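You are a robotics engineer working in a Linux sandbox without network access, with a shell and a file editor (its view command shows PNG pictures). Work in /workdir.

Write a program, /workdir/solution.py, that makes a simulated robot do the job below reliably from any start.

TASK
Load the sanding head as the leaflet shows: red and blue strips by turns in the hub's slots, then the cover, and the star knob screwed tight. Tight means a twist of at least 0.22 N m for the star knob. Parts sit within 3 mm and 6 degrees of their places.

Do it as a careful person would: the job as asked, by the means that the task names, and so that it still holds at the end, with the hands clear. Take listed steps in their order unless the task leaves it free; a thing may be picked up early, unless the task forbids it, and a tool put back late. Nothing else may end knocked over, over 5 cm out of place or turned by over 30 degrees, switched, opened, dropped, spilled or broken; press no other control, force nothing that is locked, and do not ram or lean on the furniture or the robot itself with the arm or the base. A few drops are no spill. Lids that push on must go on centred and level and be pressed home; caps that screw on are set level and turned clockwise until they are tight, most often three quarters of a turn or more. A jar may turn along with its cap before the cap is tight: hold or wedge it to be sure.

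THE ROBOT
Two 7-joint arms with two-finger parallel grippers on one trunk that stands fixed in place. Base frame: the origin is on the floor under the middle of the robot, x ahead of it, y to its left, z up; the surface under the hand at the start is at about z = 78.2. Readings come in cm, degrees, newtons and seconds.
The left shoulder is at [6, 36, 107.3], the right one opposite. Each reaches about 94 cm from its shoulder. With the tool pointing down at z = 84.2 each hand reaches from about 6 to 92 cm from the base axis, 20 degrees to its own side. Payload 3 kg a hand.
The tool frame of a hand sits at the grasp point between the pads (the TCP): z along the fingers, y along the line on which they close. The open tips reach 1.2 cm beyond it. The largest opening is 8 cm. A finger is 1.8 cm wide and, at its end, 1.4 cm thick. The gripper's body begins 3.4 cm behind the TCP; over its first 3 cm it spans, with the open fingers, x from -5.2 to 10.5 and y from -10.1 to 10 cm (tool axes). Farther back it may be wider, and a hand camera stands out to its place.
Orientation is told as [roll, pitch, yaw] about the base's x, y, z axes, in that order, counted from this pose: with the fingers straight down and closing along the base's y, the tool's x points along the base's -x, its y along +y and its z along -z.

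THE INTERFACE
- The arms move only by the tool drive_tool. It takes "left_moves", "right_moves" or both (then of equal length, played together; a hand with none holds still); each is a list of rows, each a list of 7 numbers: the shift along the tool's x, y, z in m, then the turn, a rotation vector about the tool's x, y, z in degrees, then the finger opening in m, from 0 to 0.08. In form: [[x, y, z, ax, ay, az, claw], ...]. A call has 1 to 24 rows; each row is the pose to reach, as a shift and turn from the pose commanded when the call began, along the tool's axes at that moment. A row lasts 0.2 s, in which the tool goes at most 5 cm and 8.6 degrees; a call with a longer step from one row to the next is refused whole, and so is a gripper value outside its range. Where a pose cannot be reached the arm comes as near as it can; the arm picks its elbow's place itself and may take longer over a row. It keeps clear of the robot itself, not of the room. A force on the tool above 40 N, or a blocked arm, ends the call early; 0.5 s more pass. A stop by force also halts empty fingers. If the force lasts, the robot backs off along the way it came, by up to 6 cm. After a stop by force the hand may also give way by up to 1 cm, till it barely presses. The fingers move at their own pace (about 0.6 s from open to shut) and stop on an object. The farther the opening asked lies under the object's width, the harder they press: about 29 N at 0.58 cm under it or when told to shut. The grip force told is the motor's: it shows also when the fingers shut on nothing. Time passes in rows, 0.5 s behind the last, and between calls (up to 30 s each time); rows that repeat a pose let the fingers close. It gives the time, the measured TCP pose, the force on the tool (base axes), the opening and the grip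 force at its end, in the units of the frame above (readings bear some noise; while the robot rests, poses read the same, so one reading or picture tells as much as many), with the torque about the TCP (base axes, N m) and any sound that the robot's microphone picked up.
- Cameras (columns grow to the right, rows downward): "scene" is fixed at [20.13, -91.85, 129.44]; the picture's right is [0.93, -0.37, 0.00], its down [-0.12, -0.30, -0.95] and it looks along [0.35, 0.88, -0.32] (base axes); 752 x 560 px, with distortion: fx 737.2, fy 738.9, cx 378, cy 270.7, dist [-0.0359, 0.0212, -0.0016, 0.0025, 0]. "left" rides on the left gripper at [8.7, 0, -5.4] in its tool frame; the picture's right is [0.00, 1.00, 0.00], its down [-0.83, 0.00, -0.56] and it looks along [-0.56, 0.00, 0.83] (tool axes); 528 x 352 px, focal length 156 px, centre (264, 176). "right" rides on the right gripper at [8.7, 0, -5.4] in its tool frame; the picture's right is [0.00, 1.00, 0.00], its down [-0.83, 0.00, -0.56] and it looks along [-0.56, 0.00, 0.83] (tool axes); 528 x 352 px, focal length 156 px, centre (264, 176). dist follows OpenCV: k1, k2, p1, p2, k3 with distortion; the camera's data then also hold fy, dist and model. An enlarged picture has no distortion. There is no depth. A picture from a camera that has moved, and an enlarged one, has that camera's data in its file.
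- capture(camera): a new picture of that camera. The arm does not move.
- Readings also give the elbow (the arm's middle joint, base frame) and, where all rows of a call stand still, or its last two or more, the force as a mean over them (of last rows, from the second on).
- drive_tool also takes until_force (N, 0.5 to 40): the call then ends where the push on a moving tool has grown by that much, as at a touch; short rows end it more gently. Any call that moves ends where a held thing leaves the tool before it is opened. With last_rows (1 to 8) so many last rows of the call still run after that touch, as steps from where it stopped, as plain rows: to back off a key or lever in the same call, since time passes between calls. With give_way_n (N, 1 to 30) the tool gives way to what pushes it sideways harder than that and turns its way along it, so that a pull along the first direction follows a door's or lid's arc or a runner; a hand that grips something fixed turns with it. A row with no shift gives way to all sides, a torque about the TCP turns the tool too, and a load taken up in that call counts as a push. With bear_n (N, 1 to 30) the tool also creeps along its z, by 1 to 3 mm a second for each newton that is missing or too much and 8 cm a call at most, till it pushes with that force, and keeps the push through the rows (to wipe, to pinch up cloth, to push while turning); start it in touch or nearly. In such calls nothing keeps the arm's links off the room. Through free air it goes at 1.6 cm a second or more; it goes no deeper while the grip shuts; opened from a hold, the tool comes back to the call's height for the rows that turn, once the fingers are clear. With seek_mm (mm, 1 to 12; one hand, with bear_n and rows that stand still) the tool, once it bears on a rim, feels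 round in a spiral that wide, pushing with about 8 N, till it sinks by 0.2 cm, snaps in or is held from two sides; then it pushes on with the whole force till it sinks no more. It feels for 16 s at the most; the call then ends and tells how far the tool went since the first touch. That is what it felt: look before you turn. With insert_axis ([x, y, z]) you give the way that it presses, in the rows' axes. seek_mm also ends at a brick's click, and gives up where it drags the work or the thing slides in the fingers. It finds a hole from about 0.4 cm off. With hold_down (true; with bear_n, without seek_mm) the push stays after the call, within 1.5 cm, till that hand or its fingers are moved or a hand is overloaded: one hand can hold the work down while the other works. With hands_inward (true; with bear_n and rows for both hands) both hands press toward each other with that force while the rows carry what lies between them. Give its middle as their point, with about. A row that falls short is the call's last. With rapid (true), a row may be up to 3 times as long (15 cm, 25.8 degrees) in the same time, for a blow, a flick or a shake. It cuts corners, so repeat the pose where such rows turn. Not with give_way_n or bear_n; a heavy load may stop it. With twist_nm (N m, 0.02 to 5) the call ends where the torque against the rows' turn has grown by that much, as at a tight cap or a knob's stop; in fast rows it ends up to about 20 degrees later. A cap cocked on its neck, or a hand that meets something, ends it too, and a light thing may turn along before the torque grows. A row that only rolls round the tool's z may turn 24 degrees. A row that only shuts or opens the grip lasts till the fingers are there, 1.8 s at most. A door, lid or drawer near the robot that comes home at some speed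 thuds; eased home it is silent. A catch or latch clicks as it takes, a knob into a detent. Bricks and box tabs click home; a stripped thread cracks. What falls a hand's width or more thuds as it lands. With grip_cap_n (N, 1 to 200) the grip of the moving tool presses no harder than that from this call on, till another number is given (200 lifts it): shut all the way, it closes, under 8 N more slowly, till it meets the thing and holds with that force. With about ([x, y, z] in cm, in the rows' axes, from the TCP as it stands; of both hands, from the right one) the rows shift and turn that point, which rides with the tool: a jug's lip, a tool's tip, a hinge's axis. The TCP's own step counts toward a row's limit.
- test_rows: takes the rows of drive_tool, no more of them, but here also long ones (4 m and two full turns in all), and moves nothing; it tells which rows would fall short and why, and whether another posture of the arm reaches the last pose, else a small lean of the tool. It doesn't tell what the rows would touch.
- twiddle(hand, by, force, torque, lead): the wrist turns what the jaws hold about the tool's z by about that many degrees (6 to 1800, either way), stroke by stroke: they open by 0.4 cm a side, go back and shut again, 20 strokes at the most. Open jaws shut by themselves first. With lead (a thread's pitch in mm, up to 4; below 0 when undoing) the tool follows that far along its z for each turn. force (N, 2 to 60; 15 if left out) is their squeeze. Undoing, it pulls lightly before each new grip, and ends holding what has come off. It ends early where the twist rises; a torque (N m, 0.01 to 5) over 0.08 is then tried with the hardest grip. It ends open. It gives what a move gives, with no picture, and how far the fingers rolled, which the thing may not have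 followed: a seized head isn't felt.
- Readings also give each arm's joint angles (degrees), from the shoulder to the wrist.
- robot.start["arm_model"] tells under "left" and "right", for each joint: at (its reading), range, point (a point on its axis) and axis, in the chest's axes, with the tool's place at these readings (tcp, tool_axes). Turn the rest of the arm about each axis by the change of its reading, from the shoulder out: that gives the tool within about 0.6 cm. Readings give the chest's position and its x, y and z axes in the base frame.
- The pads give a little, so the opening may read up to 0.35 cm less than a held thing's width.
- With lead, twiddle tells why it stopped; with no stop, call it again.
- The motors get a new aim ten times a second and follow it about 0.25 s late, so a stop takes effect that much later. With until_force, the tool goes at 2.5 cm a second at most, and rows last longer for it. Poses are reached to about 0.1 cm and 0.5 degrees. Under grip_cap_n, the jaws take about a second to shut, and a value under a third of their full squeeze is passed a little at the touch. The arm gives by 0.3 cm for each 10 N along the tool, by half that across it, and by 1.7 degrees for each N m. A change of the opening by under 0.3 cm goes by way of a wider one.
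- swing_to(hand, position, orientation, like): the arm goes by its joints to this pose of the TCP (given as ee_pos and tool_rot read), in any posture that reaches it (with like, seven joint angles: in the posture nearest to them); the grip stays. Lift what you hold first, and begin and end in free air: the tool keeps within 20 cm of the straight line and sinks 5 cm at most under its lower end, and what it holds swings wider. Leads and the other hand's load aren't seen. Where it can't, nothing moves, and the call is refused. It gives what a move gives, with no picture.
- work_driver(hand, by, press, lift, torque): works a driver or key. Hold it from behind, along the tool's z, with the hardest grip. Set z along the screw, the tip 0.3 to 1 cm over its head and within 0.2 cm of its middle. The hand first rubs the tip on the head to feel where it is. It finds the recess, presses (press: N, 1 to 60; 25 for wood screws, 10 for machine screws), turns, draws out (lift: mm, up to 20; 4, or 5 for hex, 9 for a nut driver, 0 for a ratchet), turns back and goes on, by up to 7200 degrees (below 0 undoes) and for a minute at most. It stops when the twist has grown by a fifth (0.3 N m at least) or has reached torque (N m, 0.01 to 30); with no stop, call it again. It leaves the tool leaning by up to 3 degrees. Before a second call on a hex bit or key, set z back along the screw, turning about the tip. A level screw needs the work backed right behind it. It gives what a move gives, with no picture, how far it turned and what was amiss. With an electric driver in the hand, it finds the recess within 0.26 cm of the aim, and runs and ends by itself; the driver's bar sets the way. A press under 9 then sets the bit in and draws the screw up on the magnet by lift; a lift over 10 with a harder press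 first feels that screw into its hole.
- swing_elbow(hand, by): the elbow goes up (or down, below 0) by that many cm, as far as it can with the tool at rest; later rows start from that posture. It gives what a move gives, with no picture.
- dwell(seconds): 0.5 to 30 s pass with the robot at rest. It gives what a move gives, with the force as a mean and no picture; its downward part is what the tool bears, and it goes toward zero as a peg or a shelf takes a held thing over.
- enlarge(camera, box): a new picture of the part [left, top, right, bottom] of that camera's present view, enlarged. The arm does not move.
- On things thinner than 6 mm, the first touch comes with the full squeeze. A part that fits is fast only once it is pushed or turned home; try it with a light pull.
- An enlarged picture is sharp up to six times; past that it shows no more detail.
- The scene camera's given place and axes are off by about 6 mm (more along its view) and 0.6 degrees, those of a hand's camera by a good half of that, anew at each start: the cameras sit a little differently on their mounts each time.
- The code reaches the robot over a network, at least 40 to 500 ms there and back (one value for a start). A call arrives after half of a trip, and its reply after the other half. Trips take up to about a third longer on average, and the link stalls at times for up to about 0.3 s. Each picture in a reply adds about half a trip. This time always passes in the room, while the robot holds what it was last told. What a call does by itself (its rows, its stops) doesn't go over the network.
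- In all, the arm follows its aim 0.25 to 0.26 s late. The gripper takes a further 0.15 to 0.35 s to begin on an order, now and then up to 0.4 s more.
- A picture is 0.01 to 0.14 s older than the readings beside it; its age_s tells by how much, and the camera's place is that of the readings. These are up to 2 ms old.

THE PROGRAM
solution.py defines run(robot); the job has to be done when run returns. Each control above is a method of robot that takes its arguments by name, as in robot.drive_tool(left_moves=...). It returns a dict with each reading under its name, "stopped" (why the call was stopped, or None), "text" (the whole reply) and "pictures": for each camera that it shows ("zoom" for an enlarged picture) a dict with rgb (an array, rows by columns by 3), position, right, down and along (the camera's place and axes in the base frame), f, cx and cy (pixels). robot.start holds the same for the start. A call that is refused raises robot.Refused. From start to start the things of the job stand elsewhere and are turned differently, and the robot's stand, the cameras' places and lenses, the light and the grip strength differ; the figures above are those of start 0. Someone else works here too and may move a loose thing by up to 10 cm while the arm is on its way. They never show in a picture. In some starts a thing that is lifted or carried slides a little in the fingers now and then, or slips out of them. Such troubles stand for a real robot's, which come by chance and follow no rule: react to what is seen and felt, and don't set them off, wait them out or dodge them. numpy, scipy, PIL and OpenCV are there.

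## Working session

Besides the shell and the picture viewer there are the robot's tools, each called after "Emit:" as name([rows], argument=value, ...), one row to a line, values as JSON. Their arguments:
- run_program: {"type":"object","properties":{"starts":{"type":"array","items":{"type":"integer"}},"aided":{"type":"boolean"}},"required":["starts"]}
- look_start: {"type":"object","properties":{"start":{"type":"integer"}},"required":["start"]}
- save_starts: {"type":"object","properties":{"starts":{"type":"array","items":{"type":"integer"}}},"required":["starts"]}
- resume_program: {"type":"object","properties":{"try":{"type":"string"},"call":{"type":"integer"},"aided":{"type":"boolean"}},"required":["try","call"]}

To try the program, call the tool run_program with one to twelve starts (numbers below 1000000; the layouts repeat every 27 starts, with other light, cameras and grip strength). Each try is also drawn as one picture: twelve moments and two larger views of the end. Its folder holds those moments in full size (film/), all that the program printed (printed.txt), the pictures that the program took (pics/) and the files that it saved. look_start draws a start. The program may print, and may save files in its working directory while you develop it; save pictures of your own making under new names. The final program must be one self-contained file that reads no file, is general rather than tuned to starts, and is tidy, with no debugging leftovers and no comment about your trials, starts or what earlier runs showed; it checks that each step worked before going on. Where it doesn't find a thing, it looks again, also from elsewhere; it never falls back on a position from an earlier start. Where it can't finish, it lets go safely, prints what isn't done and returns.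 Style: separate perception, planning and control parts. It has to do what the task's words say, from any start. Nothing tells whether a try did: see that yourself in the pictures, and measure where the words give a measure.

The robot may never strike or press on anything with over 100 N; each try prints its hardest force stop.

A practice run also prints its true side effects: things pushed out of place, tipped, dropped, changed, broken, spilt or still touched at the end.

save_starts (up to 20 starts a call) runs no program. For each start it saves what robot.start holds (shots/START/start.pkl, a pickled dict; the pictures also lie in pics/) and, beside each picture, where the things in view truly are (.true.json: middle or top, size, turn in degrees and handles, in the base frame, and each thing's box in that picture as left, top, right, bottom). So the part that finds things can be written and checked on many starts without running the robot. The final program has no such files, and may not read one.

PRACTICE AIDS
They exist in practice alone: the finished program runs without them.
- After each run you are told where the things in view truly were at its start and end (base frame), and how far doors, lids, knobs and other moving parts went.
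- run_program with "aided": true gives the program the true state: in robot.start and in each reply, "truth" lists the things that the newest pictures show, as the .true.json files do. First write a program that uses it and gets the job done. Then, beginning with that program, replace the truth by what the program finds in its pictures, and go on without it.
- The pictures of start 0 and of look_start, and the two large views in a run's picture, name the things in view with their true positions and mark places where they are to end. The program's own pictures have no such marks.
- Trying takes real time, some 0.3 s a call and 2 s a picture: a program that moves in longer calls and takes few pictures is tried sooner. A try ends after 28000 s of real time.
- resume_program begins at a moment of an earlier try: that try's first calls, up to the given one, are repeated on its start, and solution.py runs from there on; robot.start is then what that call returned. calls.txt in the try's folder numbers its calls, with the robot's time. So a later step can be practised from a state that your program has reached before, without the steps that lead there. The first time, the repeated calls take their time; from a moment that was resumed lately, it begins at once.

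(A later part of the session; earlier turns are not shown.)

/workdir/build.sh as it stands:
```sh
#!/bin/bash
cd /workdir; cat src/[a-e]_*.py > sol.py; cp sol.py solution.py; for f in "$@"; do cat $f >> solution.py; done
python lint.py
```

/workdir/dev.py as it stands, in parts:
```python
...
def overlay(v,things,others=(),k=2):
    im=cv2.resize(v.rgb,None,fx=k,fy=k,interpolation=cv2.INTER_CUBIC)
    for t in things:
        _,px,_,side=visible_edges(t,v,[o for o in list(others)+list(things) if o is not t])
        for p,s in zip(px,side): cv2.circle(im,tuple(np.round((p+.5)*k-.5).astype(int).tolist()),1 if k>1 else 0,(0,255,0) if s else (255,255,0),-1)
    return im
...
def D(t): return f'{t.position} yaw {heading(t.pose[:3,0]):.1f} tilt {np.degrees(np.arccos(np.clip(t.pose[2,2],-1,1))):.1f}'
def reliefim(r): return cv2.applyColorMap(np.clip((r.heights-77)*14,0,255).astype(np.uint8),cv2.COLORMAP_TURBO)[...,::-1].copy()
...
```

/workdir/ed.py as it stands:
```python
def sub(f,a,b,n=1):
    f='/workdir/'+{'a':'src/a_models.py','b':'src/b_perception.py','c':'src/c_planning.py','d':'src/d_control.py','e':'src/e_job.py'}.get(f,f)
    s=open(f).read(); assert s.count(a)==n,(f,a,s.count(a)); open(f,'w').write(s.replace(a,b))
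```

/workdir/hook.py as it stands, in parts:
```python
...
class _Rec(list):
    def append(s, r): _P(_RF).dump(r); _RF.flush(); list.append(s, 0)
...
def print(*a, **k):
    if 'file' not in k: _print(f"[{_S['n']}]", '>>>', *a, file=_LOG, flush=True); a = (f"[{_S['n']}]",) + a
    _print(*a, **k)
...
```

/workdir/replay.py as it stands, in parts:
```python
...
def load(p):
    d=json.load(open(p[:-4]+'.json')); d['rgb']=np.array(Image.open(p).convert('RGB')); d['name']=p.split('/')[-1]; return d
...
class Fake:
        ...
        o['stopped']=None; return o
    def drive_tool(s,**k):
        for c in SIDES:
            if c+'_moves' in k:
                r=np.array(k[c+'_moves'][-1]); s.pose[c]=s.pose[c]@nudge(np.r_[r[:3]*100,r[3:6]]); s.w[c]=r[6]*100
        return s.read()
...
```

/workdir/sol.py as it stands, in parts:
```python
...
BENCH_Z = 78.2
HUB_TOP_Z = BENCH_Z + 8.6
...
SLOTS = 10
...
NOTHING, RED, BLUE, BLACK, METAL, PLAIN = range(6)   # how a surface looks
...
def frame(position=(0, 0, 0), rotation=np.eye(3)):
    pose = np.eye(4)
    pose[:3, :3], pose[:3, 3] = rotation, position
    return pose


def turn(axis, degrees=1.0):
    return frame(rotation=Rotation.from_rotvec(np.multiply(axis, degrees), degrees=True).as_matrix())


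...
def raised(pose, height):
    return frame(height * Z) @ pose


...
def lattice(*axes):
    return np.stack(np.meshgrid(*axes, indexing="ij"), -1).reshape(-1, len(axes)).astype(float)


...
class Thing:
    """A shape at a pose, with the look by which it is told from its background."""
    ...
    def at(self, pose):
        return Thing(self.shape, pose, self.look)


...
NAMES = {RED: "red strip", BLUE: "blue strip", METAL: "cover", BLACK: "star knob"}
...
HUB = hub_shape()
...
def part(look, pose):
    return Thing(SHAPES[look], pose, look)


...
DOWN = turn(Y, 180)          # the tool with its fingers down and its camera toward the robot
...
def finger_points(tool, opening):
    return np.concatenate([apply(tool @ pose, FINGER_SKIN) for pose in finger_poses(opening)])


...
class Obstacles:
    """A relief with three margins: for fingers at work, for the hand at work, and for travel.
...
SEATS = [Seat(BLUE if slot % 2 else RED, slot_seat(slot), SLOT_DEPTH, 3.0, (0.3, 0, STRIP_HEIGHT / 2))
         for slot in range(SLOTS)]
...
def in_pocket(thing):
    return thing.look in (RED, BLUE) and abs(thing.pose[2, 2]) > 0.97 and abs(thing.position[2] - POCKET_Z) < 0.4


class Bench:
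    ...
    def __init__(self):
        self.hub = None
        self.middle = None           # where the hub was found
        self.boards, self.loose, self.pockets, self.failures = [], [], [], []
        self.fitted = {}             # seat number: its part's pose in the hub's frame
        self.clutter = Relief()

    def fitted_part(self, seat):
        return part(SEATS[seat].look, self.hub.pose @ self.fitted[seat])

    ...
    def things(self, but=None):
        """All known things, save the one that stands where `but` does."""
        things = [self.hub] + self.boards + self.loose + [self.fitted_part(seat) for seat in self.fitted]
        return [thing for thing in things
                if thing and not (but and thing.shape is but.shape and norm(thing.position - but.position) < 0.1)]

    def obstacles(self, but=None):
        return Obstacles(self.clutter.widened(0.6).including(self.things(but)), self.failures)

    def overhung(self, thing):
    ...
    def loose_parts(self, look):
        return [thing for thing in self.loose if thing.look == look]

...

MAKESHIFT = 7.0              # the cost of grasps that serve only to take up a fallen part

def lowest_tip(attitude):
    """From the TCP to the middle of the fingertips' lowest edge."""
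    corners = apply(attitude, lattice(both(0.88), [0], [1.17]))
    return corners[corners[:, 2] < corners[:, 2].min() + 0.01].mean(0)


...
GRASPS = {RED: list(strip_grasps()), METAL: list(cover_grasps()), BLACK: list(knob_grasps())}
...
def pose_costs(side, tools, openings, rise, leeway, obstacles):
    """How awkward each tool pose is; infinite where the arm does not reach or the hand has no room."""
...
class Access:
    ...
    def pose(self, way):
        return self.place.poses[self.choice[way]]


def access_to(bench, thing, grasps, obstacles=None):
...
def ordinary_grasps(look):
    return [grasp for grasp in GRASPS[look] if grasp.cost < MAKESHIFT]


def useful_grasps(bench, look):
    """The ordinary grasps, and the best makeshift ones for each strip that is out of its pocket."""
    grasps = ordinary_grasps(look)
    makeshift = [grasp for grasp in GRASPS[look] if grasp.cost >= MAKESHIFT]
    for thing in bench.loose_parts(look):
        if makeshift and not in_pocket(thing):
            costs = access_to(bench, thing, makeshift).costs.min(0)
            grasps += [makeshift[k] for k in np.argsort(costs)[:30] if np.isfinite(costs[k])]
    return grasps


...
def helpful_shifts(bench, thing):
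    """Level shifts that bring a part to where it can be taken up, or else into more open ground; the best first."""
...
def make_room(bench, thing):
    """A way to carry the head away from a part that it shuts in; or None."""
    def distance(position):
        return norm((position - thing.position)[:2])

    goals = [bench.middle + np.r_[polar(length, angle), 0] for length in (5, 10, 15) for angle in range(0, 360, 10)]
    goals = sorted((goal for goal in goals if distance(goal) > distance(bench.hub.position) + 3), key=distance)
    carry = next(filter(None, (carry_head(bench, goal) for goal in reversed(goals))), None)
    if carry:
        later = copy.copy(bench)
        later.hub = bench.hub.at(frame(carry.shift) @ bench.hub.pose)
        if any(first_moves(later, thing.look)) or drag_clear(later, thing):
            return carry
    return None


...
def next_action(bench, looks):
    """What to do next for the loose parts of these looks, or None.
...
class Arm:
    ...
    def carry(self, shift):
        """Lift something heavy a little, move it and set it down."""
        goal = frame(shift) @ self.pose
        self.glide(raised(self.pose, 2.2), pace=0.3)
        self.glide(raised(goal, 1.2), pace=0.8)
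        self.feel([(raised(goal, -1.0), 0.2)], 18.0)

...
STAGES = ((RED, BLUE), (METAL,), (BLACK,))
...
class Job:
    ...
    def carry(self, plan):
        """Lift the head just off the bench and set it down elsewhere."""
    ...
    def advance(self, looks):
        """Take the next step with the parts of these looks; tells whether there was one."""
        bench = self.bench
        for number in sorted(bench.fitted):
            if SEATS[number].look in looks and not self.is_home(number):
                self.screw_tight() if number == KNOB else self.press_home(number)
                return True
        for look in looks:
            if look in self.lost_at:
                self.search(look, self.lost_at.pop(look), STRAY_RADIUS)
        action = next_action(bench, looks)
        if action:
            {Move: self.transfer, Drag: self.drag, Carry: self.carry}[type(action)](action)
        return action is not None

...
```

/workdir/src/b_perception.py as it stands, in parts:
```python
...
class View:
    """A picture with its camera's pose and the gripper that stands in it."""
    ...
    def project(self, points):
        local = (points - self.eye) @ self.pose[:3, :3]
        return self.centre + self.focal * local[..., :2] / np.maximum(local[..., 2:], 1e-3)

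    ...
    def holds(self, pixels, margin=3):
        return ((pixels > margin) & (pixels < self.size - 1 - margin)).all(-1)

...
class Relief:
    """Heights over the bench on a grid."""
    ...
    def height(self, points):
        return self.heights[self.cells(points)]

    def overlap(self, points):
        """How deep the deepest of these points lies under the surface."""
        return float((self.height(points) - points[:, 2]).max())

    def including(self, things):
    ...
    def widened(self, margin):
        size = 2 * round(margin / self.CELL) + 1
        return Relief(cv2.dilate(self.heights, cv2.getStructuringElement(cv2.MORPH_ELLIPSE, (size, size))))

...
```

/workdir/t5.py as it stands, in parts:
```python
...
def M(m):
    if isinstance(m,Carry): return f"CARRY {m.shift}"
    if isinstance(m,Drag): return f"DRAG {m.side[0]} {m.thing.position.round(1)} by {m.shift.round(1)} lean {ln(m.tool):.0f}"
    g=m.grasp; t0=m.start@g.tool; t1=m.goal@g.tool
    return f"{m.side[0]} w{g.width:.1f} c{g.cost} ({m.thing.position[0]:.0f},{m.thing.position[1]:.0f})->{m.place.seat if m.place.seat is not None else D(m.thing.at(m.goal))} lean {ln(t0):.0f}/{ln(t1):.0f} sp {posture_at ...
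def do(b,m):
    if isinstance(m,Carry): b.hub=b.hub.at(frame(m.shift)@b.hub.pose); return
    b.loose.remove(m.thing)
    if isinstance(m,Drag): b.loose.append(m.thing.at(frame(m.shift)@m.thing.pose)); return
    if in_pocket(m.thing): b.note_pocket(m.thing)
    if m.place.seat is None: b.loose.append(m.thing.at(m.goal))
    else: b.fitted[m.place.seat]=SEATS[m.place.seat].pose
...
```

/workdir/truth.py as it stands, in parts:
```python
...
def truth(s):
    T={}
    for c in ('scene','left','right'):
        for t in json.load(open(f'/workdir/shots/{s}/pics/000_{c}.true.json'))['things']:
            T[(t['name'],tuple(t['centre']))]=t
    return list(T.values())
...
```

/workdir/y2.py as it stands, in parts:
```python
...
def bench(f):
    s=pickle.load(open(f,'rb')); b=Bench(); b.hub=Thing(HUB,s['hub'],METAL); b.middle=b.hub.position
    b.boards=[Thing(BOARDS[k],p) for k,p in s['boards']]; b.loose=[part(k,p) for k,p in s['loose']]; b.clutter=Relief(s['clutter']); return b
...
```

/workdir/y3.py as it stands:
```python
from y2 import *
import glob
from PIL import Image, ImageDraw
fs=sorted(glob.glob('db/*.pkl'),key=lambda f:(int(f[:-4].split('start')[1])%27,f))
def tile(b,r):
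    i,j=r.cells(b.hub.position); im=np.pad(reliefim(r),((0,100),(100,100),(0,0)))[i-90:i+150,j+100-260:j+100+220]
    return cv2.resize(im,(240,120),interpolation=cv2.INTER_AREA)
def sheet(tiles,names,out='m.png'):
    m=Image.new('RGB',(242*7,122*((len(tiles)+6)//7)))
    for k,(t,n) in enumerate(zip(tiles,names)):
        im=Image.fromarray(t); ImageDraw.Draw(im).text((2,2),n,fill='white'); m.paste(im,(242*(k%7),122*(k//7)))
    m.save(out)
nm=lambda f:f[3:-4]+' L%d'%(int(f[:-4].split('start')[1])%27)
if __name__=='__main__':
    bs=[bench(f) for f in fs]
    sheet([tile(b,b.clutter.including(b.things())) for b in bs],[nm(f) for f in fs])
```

View /workdir/m.png

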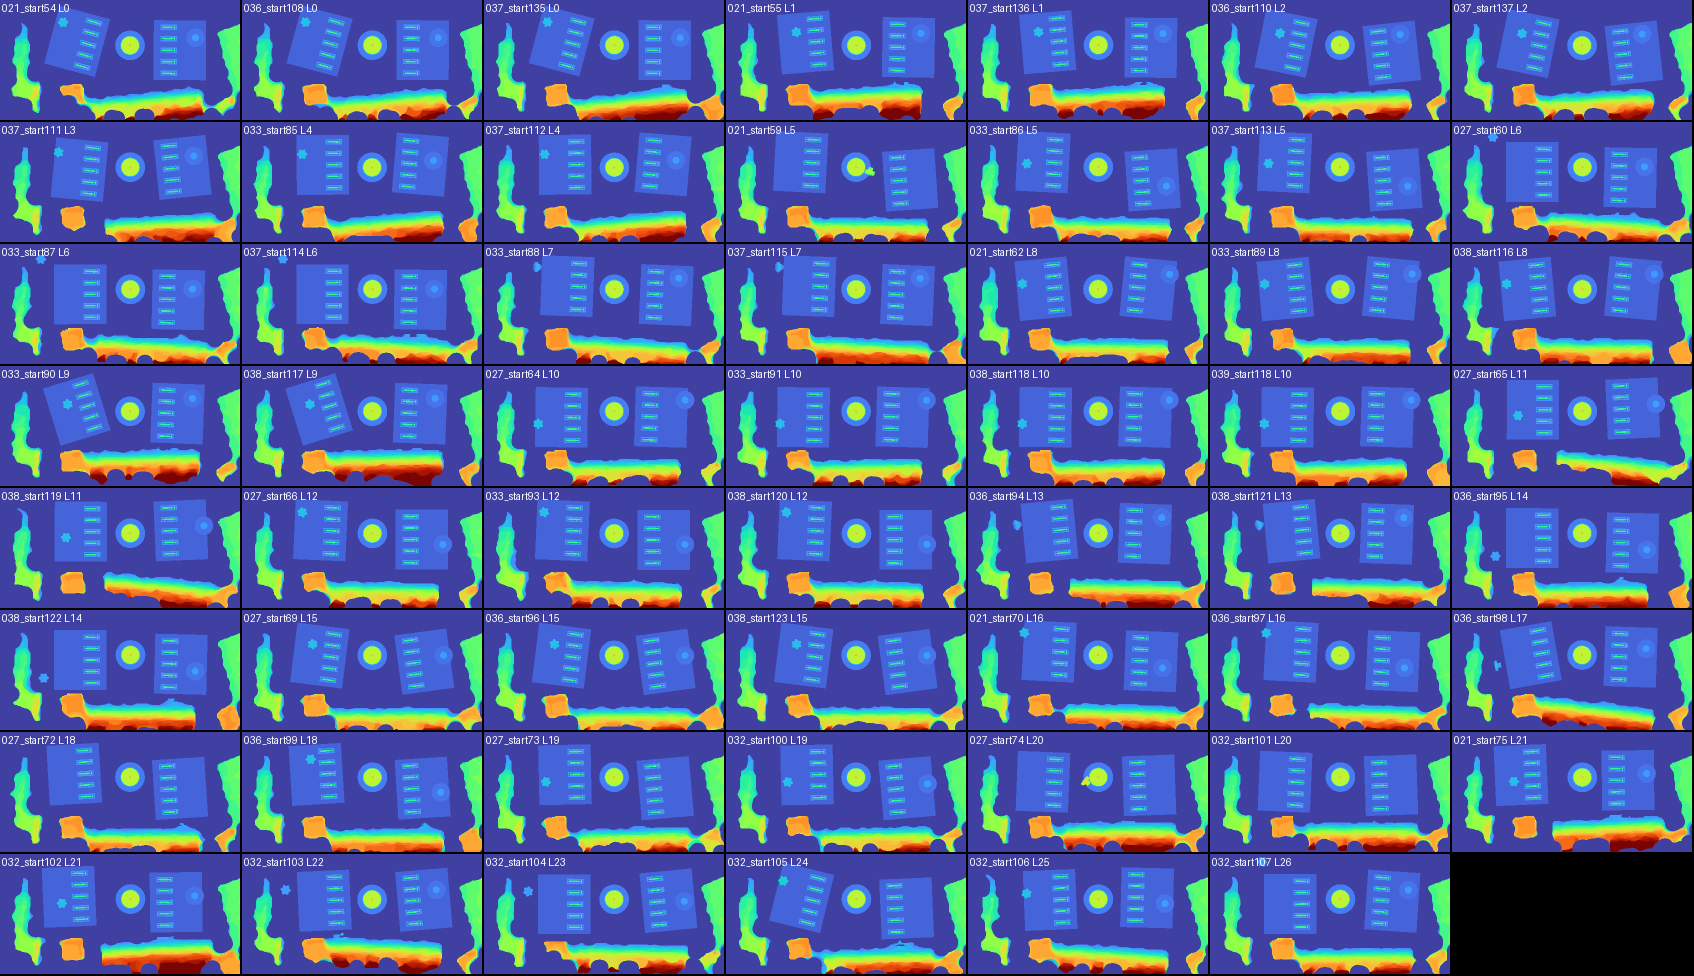

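View /workdir/m2.png

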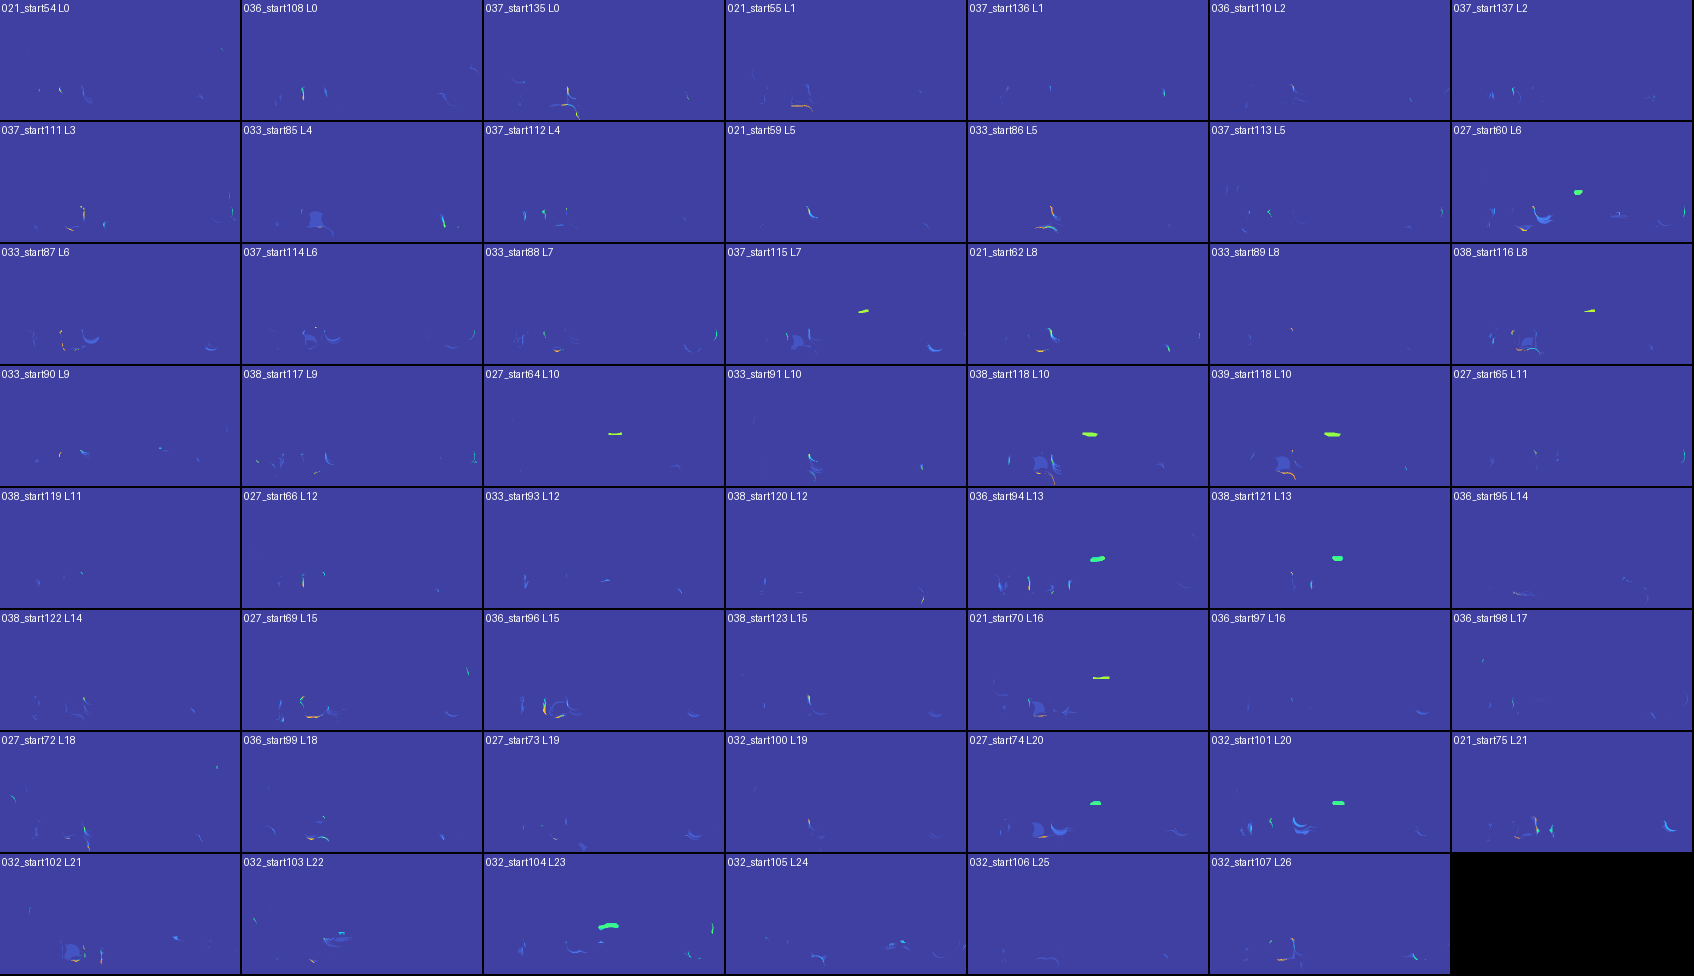

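```bash
cd /workdir && python - <<'E'
from ed import sub
sub('c','''        self.clutter = Relief()

    def fitted_part''','''        self.clutter = Relief()
        self.berth = 0.6             # the clutter, known less well than the parts, gets this much more room

    def fitted_part''')
sub('c','''        return Obstacles(self.clutter.widened(0.6).including(self.things(but)), self.failures)
''','''        return Obstacles(self.clutter.widened(self.berth).including(self.things(but)), self.failures)

    def supposing(self, **changes):
        """A copy that differs in these respects."""
        other = copy.copy(self)
        vars(other).update(changes)
        return other
''')
sub('c','''        later = copy.copy(bench)
        later.hub = bench.hub.at(frame(carry.shift) @ bench.hub.pose)
''','''        later = bench.supposing(hub=bench.hub.at(frame(carry.shift) @ bench.hub.pose))
''')
sub('c','''    later = copy.copy(bench)
    later.fitted = {slot: SEATS[slot].pose for slot in range(SLOTS)}
    return np.isinf(access_to(later, thing, ordinary_grasps(thing.look)).costs).all()
''','''    return hemmed_in(bench.supposing(fitted={slot: SEATS[slot].pose for slot in range(SLOTS)}), thing)
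''')
sub('c','''def useful_grasps(bench, look):
    """The ordinary grasps, and the best makeshift ones for each strip that is out of its pocket."""''','''def hemmed_in(bench, thing):
    return np.isinf(access_to(bench, thing, ordinary_grasps(thing.look)).costs).all()


def useful_grasps(bench, look):
    """The ordinary grasps, and the best makeshift ones for each strip that is out of its pocket or hemmed in."""''')
sub('c','''        if makeshift and not in_pocket(thing):''','''        if makeshift and (not in_pocket(thing) or hemmed_in(bench, thing)):''')
sub('c','''MAKESHIFT = 7.0              # the cost of grasps that serve only to take up a fallen part''','''MAKESHIFT = 7.0              # the cost of grasps that serve only to take up a part that lies awkwardly''')
sub('e','''        action = next_action(bench, looks)
''','''        action = next_action(bench, looks) or next_action(bench.supposing(berth=0.0), looks)
''')
E
./build.sh; cat > y6.py <<'E'
from y3 import *
from t5 import M,do
import sys
extra=float(sys.argv[1]); sel=sys.argv[2]
for f in eval(sel):
    b=bench(f); b.clutter=Relief(np.load(f[:-4]+'.npy')).widened(extra); T=truth(int(f[:-4].split('start')[1])%27)
    b.loose=[t for t in b.loose if t.look in(RED,BLUE) or norm((t.position-b.middle)[:2])>12]
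    t=time.time(); order=''; notes=[]
    for looks in STAGES:
        if not any(map(b.loose_parts,looks)): order+='?'; continue
        for _ in range(22):
            if not any(map(b.open_seats,looks)): break
            m=next_action(b,looks)
            if m is None: m=next_action(b.supposing(berth=0.0),looks); order+='!'
            if m is None: order+='NONE'; break
            if isinstance(m,Carry): order+='C'; do(b,m); continue
            look=m.thing.look; order+='D' if isinstance(m,Drag) else NAMES[look][0]+('-' if m.place.seat is None else '')+('*' if m.grasp.cost>=MAKESHIFT else '')
            if isinstance(m,Move) and look in(RED,BLUE) and (m.grasp.cost>3 or m.place.seat is None): notes.append(M(m))
            do(b,m)
    print(nm(f),order,'%.0fs'%(time.time()-t),*notes,flush=True)
E
export OMP_NUM_THREADS=1 OPENBLAS_NUM_THREADS=1
(python y6.py 0 'fs[0::2]' > p1.txt 2>&1 & python y6.py 0 'fs[1::2]' > p2.txt 2>&1; wait); cat p1.txt p2.txt | sort -k2V | cut -c1-200
```

```text
021_start54 L0 rrrrrbbbbbcs 19s
036_start108 L0 rrrrrbbbbbcs 19s
037_start135 L0 rrrrrbbbbbcs 19s
021_start55 L1 rrrrrbbbbbcs 24s
037_start136 L1 rrrrrbbbbbcs 24s
036_start110 L2 rrrrrbbbbbcs 20s
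037_start137 L2 rrrrrbbbbbcs 20s
037_start111 L3 rrrrrbbbbbcs 17s
033_start85 L4 rrrrrbbbbbcs 16s
037_start112 L4 rrrrrbbbbbcs 16s
037_start113 L5 rrrrrbbbbbcs 15s
033_start86 L5 rrrrrbbbbbcs 16s
021_start59 L5 rrrrrbbbbb?? 15s
027_start60 L6 rrrrrbbbbbcs 16s
033_start87 L6 rrrrrbbbbbcs 16s
037_start114 L6 rrrrrbbbbbcs 16s
033_start88 L7 rrrrrbbbbbcs 16s
037_start115 L7 rrrrrbbbbbcs 16s
021_start62 L8 rrrrrbbbbbcs 16s
033_start89 L8 rrrrrbbbbbcs 16s
038_start116 L8 rrrrrbbbbbcs 16s
038_start117 L9 rrrrrbbbbbcs 17s
033_start90 L9 rrrrrbbbbbcs 18s
027_start64 L10 rrrrrbbbbbcs 15s
033_start91 L10 rrrrrbbbbbcs 15s
038_start118 L10 rrrrrbbbbbcs 15s
039_start118 L10 rrrrrbbbbbcs 15s
038_start119 L11 rrrrrbbbbbcs 15s
027_start65 L11 rrrrrbbbbbcs 16s
027_start66 L12 rrrrrbbbbbcs 15s
033_start93 L12 rrrrrbbbbbcs 15s
038_start120 L12 rrrrrbbbbbcs 15s
036_start94 L13 rrrrrbbbbbcs 17s
038_start121 L13 rrrrrbbbbbcs 17s
036_start95 L14 rrrrrbbbbbcDs 18s
038_start122 L14 rrrrrbbbbbcDs 18s
038_start123 L15 rrrrrbbbbbcs 18s
027_start69 L15 rrrrrbbbbbcs 19s
036_start96 L15 rrrrrbbbbbcs 19s
021_start70 L16 rrrrrbbbbbcs 21s
036_start97 L16 rrrrrbbbbbcs 21s
036_start98 L17 rrrrrbbbbbcs-s 19s
036_start99 L18 rrrrrbbbbbcs 17s
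027_start72 L18 rrrrrbbbbb?? 15s
032_start100 L19 rrrrrbbbbbcs 15s
027_start73 L19 rrrrrbbbbb?s 15s
027_start74 L20 rrrrrbbbbb?? 14s
032_start101 L20 rrrrrbbbbb?? 14s
032_start102 L21 rrrrrbbbbbcs 15s
021_start75 L21 rrrrrbbbbbcs 16s
032_start103 L22 rrrrrbbbbbcs 16s
032_start104 L23 rrrrrbbbbbcs 15s
032_start105 L24 rrrrrbbbbb?s 16s
032_start106 L25 rrrrrbbbbbcs 16s
032_start107 L26 rrrrrbbbbbcs 16s
```

```bash
cd /workdir && export OMP_NUM_THREADS=1 OPENBLAS_NUM_THREADS=1
S='list({int(f[:-4].split("start")[1])%27:f for f in fs}.values())'
(python y6.py 0.6 "$S" > p1.txt 2>&1 & python y6.py 1.2 "$S" > p2.txt 2>&1; wait); grep -v "rrrrrbbbbb[c?][s?] " p1.txt | cut -c1-260; echo; grep -v "rrrrrbbbbb[c?][s?] " p2.txt | cut -c1-260
```

```text
038_start122 L14 rrrrrbbbbbc!Ds 23s
036_start98 L17 rrrrrbbbbbcs-s 18s

038_start122 L14 rrrrrbbbbbc!NONE 25s
036_start98 L17 rrrrrbbbbbcs-s 19s
```

```bash
cd /workdir && cat > y7.py <<'E'
from y3 import *
from t5 import M,do
ims=[]
for f in ['db/038_start122.pkl','db/036_start95.pkl']:
  for berth in (0,0.2,0.4,0.6,0.8,1.0,1.2):
    b=bench(f); b.clutter=Relief(np.load(f[:-4]+'.npy')); b.berth=berth
    b.loose=b.loose_parts(BLACK); b.fitted={k:SEATS[k].pose for k in range(11)}; t=b.loose[0]
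    a=access_to(b,t,GRASPS[BLACK]); m=next_action(b,(BLACK,))
    print(f,berth,D(t),np.isfinite(a.costs).sum(1),m and M(m))
  ims.append(cv2.resize(reliefim(b.clutter.including(b.things()))[220:420,150:400],None,fx=3,fy=3,interpolation=0))
Image.fromarray(np.hstack(ims)).save('m.png')
E
python y7.py
```

```text
db/038_start122.pkl 0 [ 81.82 -24.72  79.47] yaw -87.6 tilt 0.2 [0 0] DRAG r [ 81.8 -24.7  79.5] by [-4.3  2.5  0. ] lean 0
db/038_start122.pkl 0.2 [ 81.82 -24.72  79.47] yaw -87.6 tilt 0.2 [0 0] DRAG r [ 81.8 -24.7  79.5] by [-4.3  2.5  0. ] lean 0
db/038_start122.pkl 0.4 [ 81.82 -24.72  79.47] yaw -87.6 tilt 0.2 [0 0] DRAG r [ 81.8 -24.7  79.5] by [-4.3  2.5  0. ] lean 0
db/038_start122.pkl 0.6 [ 81.82 -24.72  79.47] yaw -87.6 tilt 0.2 [0 0] DRAG r [ 81.8 -24.7  79.5] by [-4.3  2.5  0. ] lean 0
db/038_start122.pkl 0.8 [ 81.82 -24.72  79.47] yaw -87.6 tilt 0.2 [0 0] None
db/038_start122.pkl 1.0 [ 81.82 -24.72  79.47] yaw -87.6 tilt 0.2 [0 0] None
db/038_start122.pkl 1.2 [ 81.82 -24.72  79.47] yaw -87.6 tilt 0.2 [0 0] None
db/036_start95.pkl 0 [ 81.7  -24.63  79.47] yaw 32.5 tilt 0.1 [0 0] DRAG r [ 81.7 -24.6  79.5] by [-3.5  3.5  0. ] lean 0
db/036_start95.pkl 0.2 [ 81.7  -24.63  79.47] yaw 32.5 tilt 0.1 [0 0] DRAG r [ 81.7 -24.6  79.5] by [-3.5  3.5  0. ] lean 0
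db/036_start95.pkl 0.4 [ 81.7  -24.63  79.47] yaw 32.5 tilt 0.1 [0 0] DRAG r [ 81.7 -24.6  79.5] by [-3.5  3.5  0. ] lean 0
db/036_start95.pkl 0.6 [ 81.7  -24.63  79.47] yaw 32.5 tilt 0.1 [0 0] DRAG r [ 81.7 -24.6  79.5] by [-3.5  3.5  0. ] lean 0
db/036_start95.pkl 0.8 [ 81.7  -24.63  79.47] yaw 32.5 tilt 0.1 [0 0] DRAG r [ 81.7 -24.6  79.5] by [-3.5  3.5  0. ] lean 10
db/036_start95.pkl 1.0 [ 81.7  -24.63  79.47] yaw 32.5 tilt 0.1 [0 0] DRAG r [ 81.7 -24.6  79.5] by [-3.5  3.5  0. ] lean 0
db/036_start95.pkl 1.2 [ 81.7  -24.63  79.47] yaw 32.5 tilt 0.1 [0 0] DRAG r [ 81.7 -24.6  79.5] by [-3.5  3.5  0. ] lean 0
```

View /workdir/m.png

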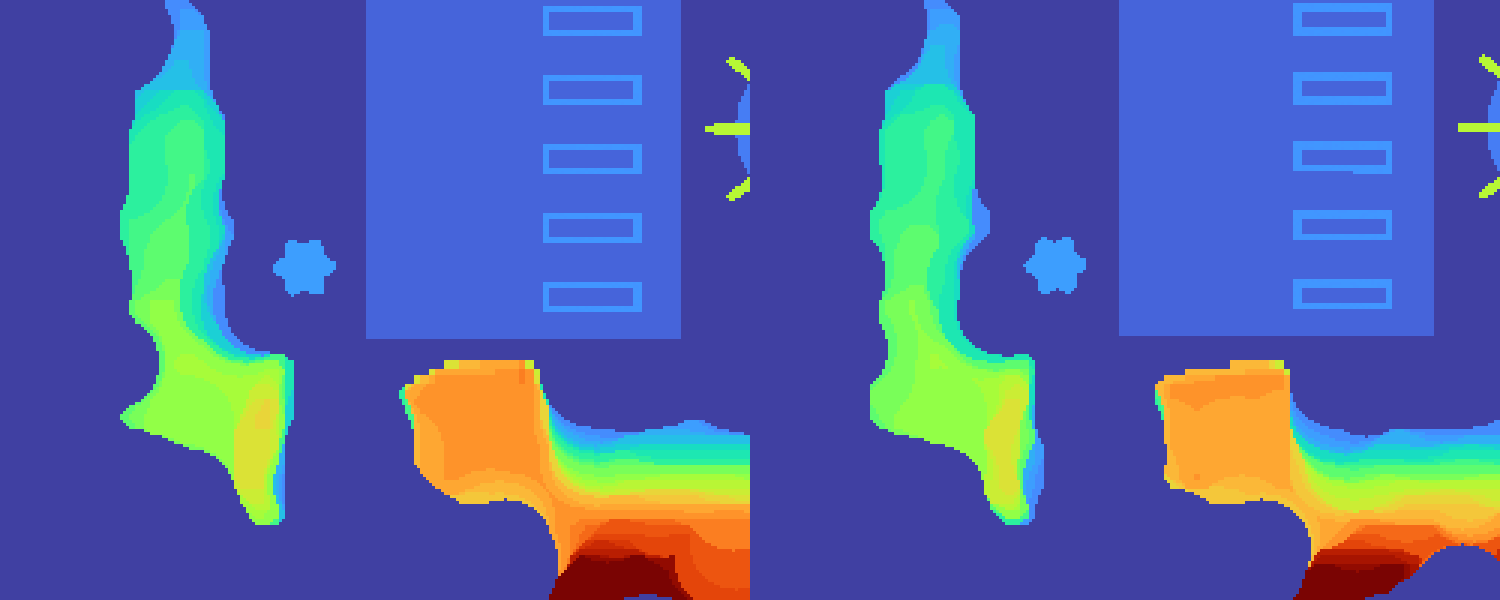

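```bash
cd /workdir && cat > y8.py <<'E'
from y3 import *
from t5 import M,do
f='db/038_start122.pkl'
for berth in (0.6,0.8,1.2,1.6,2.0):
    b=bench(f); b.clutter=Relief(np.load(f[:-4]+'.npy')); b.berth=berth
    b.loose=b.loose_parts(BLACK); b.fitted={k:SEATS[k].pose for k in range(11)}; thing=b.loose[0]
    obstacles, top = b.obstacles(but=thing), Relief().including([thing])
    spots = thing.position + lattice((-1.7, 0, 1.7), (-1.7, 0, 1.7), [0])
    P=[(spot,a,lean) for spot in spots[top.height(spots) > BENCH_Z + 0.1] for a in range(0,360,15) for lean in range(-60,61,10)]
    tools=[frame(spot-lowest_tip(turn(Z,a)@turn(Y,l)@DOWN))@turn(Z,a)@turn(Y,l)@DOWN for spot,a,l in P]
    tools = np.array([raised(tool, top.overlap(finger_points(tool, 0.0))) for tool in tools])
    c=pose_costs('right',tools,np.zeros(len(tools)),2.0,0.0,obstacles); ok=np.nonzero(np.isfinite(c))[0]
    sh=list(helpful_shifts(b,thing))
    print(berth,len(ok),[(*(P[k][0]-thing.position)[:2].round(1).tolist(),P[k][1],P[k][2]) for k in ok][:14]); print('   shifts',[tuple(s[:2].round(1).tolist()) for s in sh])
    for s in sh[:14]:
        if len(ok): print('      ',s[:2],[int(np.isfinite(pose_costs('right',frame(q*s)@tools[ok],np.zeros(len(ok)),2.0,0.0,obstacles)).sum()) for q in (.25,.5,.75,1)],end='')
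    print()
E
python y8.py
```

```text
0.6 10 [(0.0, -1.7, 135, 0), (0.0, -1.7, 135, 10), (0.0, -1.7, 135, 20), (0.0, -1.7, 150, 0), (0.0, -1.7, 315, -20), (0.0, -1.7, 315, -10), (0.0, -1.7, 315, 0), (0.0, -1.7, 330, 0), (0.0, 1.7, 285, 20), (0.0, 1.7, 345, 0)]
   shifts [(-4.3, 2.5), (-4.8, 1.3), (-1.8, 1.8), (-1.2, 2.2), (-5.0, 0.0), (-2.2, 1.2), (-2.4, 0.6), (0.0, 2.5), (-2.5, 0.0), (-4.8, -1.3), (-2.4, -0.6), (1.3, 2.2), (-2.2, -1.3), (-4.3, 2.5), (-4.8, 1.3), (-1.8, 1.8), (-1.2, 2.2), (-5.0, 0.0), (-2.2, 1.2), (-0.6, 2.4), (-2.4, 0.6), (0.0, 2.5), (-2.5, 0.0), (0.6, 2.4), (-4.8, -1.3), (-2.4, -0.6), (1.3, 2.2), (-2.2, -1.3)]
       [-4.33  2.5 ] [8, 9, 9, 10]       [-4.83  1.29] [9, 9, 10, 10]       [-1.77  1.77] [8, 8, 8, 8]       [-1.25  2.17] [7, 1, 2, 2]       [-5.  0.] [10, 10, 10, 10]       [-2.17  1.25] [8, 8, 8, 9]       [-2.41  0.65] [10, 9, 9, 9]       [0.  2.5] [1, 1, 1, 1]       [-2.5  0. ] [10, 10, 10, 10]       [-4.83 -1.29] [10, 6, 6, 4]       [-2.41 -0.65] [10, 10, 10, 6]       [1.25 2.17] [0, 0, 0, 0]       [-2.17 -1.25] [9, 7, 5, 1]       [-4.33  2.5 ] [8, 9, 9, 10]
0.8 1 [(0.0, 1.7, 285, 20)]
   shifts [(-4.3, 2.5), (-4.8, 1.3), (-5.0, 0.0), (-1.2, 2.2), (-2.4, 0.6), (-2.5, 0.0), (-4.8, -1.3), (-2.4, -0.6), (1.3, 2.2), (-4.3, 2.5), (-4.8, 1.3), (-1.8, 1.8), (-5.0, 0.0), (-1.2, 2.2), (-2.2, 1.2), (-0.6, 2.4), (-2.4, 0.6), (-2.5, 0.0), (0.0, 2.5), (-4.8, -1.3), (0.6, 2.4), (-2.4, -0.6), (1.3, 2.2), (-2.2, -1.3)]
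       [-4.33  2.5 ] [0, 0, 0, 1]       [-4.83  1.29] [0, 0, 1, 1]       [-5.  0.] [0, 1, 1, 1]       [-1.25  2.17] [0, 0, 0, 0]       [-2.41  0.65] [0, 0, 0, 0]       [-2.5  0. ] [0, 0, 0, 1]       [-4.83 -1.29] [0, 0, 1, 0]       [-2.41 -0.65] [0, 0, 1, 0]       [1.25 2.17] [0, 0, 0, 0]       [-4.33  2.5 ] [0, 0, 0, 1]       [-4.83  1.29] [0, 0, 1, 1]       [-1.77  1.77] [0, 0, 0, 0]       [-5.  0.] [0, 1, 1, 1]       [-1.25  2.17] [0, 0, 0, 0]
1.2 0 []
   shifts [(-4.3, 2.5), (-4.8, 1.3), (-5.0, 0.0), (-2.4, 0.6), (-2.5, 0.0), (-2.4, -0.6), (-4.3, 2.5), (-4.8, 1.3), (-5.0, 0.0), (-1.8, 1.8), (-1.2, 2.2), (-2.2, 1.2), (-0.6, 2.4), (-2.4, 0.6), (-2.5, 0.0), (0.0, 2.5), (-4.8, -1.3), (0.6, 2.4), (-2.4, -0.6), (1.3, 2.2), (-2.2, -1.3)]

1.6 0 []
   shifts [(-4.3, 2.5), (-4.8, 1.3), (-5.0, 0.0), (-4.3, 2.5), (-4.8, 1.3), (-5.0, 0.0), (-1.8, 1.8), (-1.2, 2.2), (-2.2, 1.2), (-0.6, 2.4), (-2.4, 0.6), (-2.5, 0.0), (0.0, 2.5), (-4.8, -1.3), (-2.4, -0.6), (0.6, 2.4), (-2.2, -1.3), (1.3, 2.2)]

2.0 0 []
   shifts [(-4.8, 1.3), (-4.3, 2.5), (-4.8, 1.3), (-5.0, 0.0), (-1.8, 1.8), (-1.2, 2.2), (-2.2, 1.2), (-0.6, 2.4), (-2.4, 0.6), (-2.5, 0.0), (0.0, 2.5), (-4.8, -1.3), (-2.4, -0.6), (0.6, 2.4), (-2.2, -1.3), (1.3, 2.2)]
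```

```bash
cd /workdir && cat > y9.py <<'E'
from y3 import *
from t5 import M,do
for f in ['db/038_start122.pkl','db/036_start95.pkl']:
  for up in (0,0.5,1.0):
    o=[]
    for berth in (0,0.4,0.6,0.8,1.2,1.8):
        b=bench(f); h=np.load(f[:-4]+'.npy'); b.clutter=Relief(np.where(h>BENCH_Z+1,h+up,h).astype(np.float32)); b.berth=berth
        b.loose=b.loose_parts(BLACK); b.fitted={k:SEATS[k].pose for k in range(11)}; t=time.time()
        m=next_action(b,(BLACK,)); o.append(f'{berth}:'+(f'{np.degrees(np.arcsin(m.tool[2,0])):.0f}/{np.degrees(np.arcsin(m.tool[2,1])):.0f} {m.shift[:2].round(1)}' if m else 'NONE')+f' {time.time()-t:.0f}s')
    print(f,up,*o,sep=' | ')
E
python y9.py
```

```text
db/038_start122.pkl | 0 | 0:-0/0 [-4.3  2.5] 2s | 0.4:-0/0 [-4.3  2.5] 2s | 0.6:-0/0 [-4.3  2.5] 2s | 0.8:NONE 6s | 1.2:NONE 5s | 1.8:NONE 5s
db/038_start122.pkl | 0.5 | 0:-0/0 [-4.3  2.5] 2s | 0.4:10/0 [-4.3  2.5] 2s | 0.6:NONE 5s | 0.8:NONE 5s | 1.2:NONE 5s | 1.8:NONE 5s
db/038_start122.pkl | 1.0 | 0:-0/0 [-4.3  2.5] 2s | 0.4:10/0 [-5.  0.] 2s | 0.6:NONE 5s | 0.8:NONE 5s | 1.2:NONE 5s | 1.8:NONE 5s
db/036_start95.pkl | 0 | 0:-0/0 [-3.5  3.5] 2s | 0.4:-0/0 [-3.5  3.5] 2s | 0.6:-0/0 [-3.5  3.5] 2s | 0.8:-10/0 [-3.5  3.5] 2s | 1.2:-0/0 [-3.5  3.5] 2s | 1.8:NONE 4s
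db/036_start95.pkl | 0.5 | 0:-0/0 [-3.5  3.5] 2s | 0.4:-0/0 [-3.5  3.5] 2s | 0.6:-0/0 [-3.5  3.5] 2s | 0.8:-0/0 [-4.8  1.3] 2s | 1.2:NONE 4s | 1.8:NONE 4s
db/036_start95.pkl | 1.0 | 0:-0/0 [-3.5  3.5] 2s | 0.4:-0/0 [-4.3  2.5] 2s | 0.6:-0/0 [-4.8  1.3] 2s | 0.8:NONE 4s | 1.2:NONE 4s | 1.8:NONE 4s
```

```bash
cd /workdir && cat > y10.py <<'E'
from replay import *
run=sys.argv[1]; c=np.array([float(sys.argv[2]),float(sys.argv[3]),HUB_TOP_Z]); hub=Thing(HUB,frame(c)@turn(Z,-90),METAL)
ps=[p for p in sorted(glob.glob(f'runs/{run}/pics/*_zoom.png'))][-int(sys.argv[4]):]
from PIL import ImageDraw
ims=[]
for p in ps:
    v=View(load(p))
    if not v.holds(v.project(c)): continue
    im=overlay(v,[part(SEATS[k].look,hub.pose@SEATS[k].pose) for k in range(10)],[hub],k=1); im=Image.fromarray(im).resize((400,267)); ImageDraw.Draw(im).text((3,3),p[-12:-9],fill='yellow'); ims.append(im)
m=Image.new('RGB',(1600,267*((len(ims)+3)//4)))
for i,im in enumerate(ims): m.paste(im,(400*(i%4),267*(i//4)))
m.save('m.png')
E
python y10.py 038_start121 67.5 0 22; awk '{print $1,$2,$4}' runs/038_start121/calls.txt | tail -85 | sed 's/drive_tool/d/' | tr '\n' ';'
```

```text
259 759.5 d;260 761.3 d;261 761.8 enlarge;262 767.1 d;263 767.6 enlarge;264 772.9 d;265 773.4 enlarge;266 781.5 d;267 784.6 d;268 788.1 d;269 790.2 d;270 793.5 d;271 795.2 d;272 798.3 d;273 800.5 d;274 803.8 d;275 805.4 d;276 808.5 d;277 810.5 d;278 813.9 d;279 815.5 d;280 818.7 d;281 820.9 d;282 824.3 d;283 825.7 d;284 828.9 d;285 831.0 d;286 834.3 d;287 836.0 d;288 839.2 d;289 841.4 d;290 844.7 d;291 846.6 d;292 849.7 d;293 851.3 d;294 854.8 d;295 856.8 d;296 860.0 d;297 862.1 d;298 865.4 d;299 867.0 d;300 870.2 d;301 872.7 d;302 876.0 d;303 877.5 d;304 880.7 d;305 882.7 d;306 886.0 d;307 887.6 d;308 890.8 d;309 892.9 d;310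 896.2 d;311 897.9 d;312 901.1 d;313 903.1 d;314 906.9 d;315 909.4 d;316 911.2 d;317 912.9 d;318 914.8 d;319 916.5 d;320 918.2 d;321 920.0 d;322 921.8 d;323 923.7 d;324 925.5 d;325 927.3 d;326 929.0 d;327 930.9 d;328 933.7 d;329 935.7 d;330 938.8 d;331 939.2 enlarge;332 944.5 d;333 944.9 enlarge;334 950.3 d;335 950.8 enlarge;336 954.1 d;337 954.6 enlarge;338 959.9 d;339 960.3 enlarge;340 965.7 d;341 966.2 enlarge;342 973.6 d;343 975.3 d;
```

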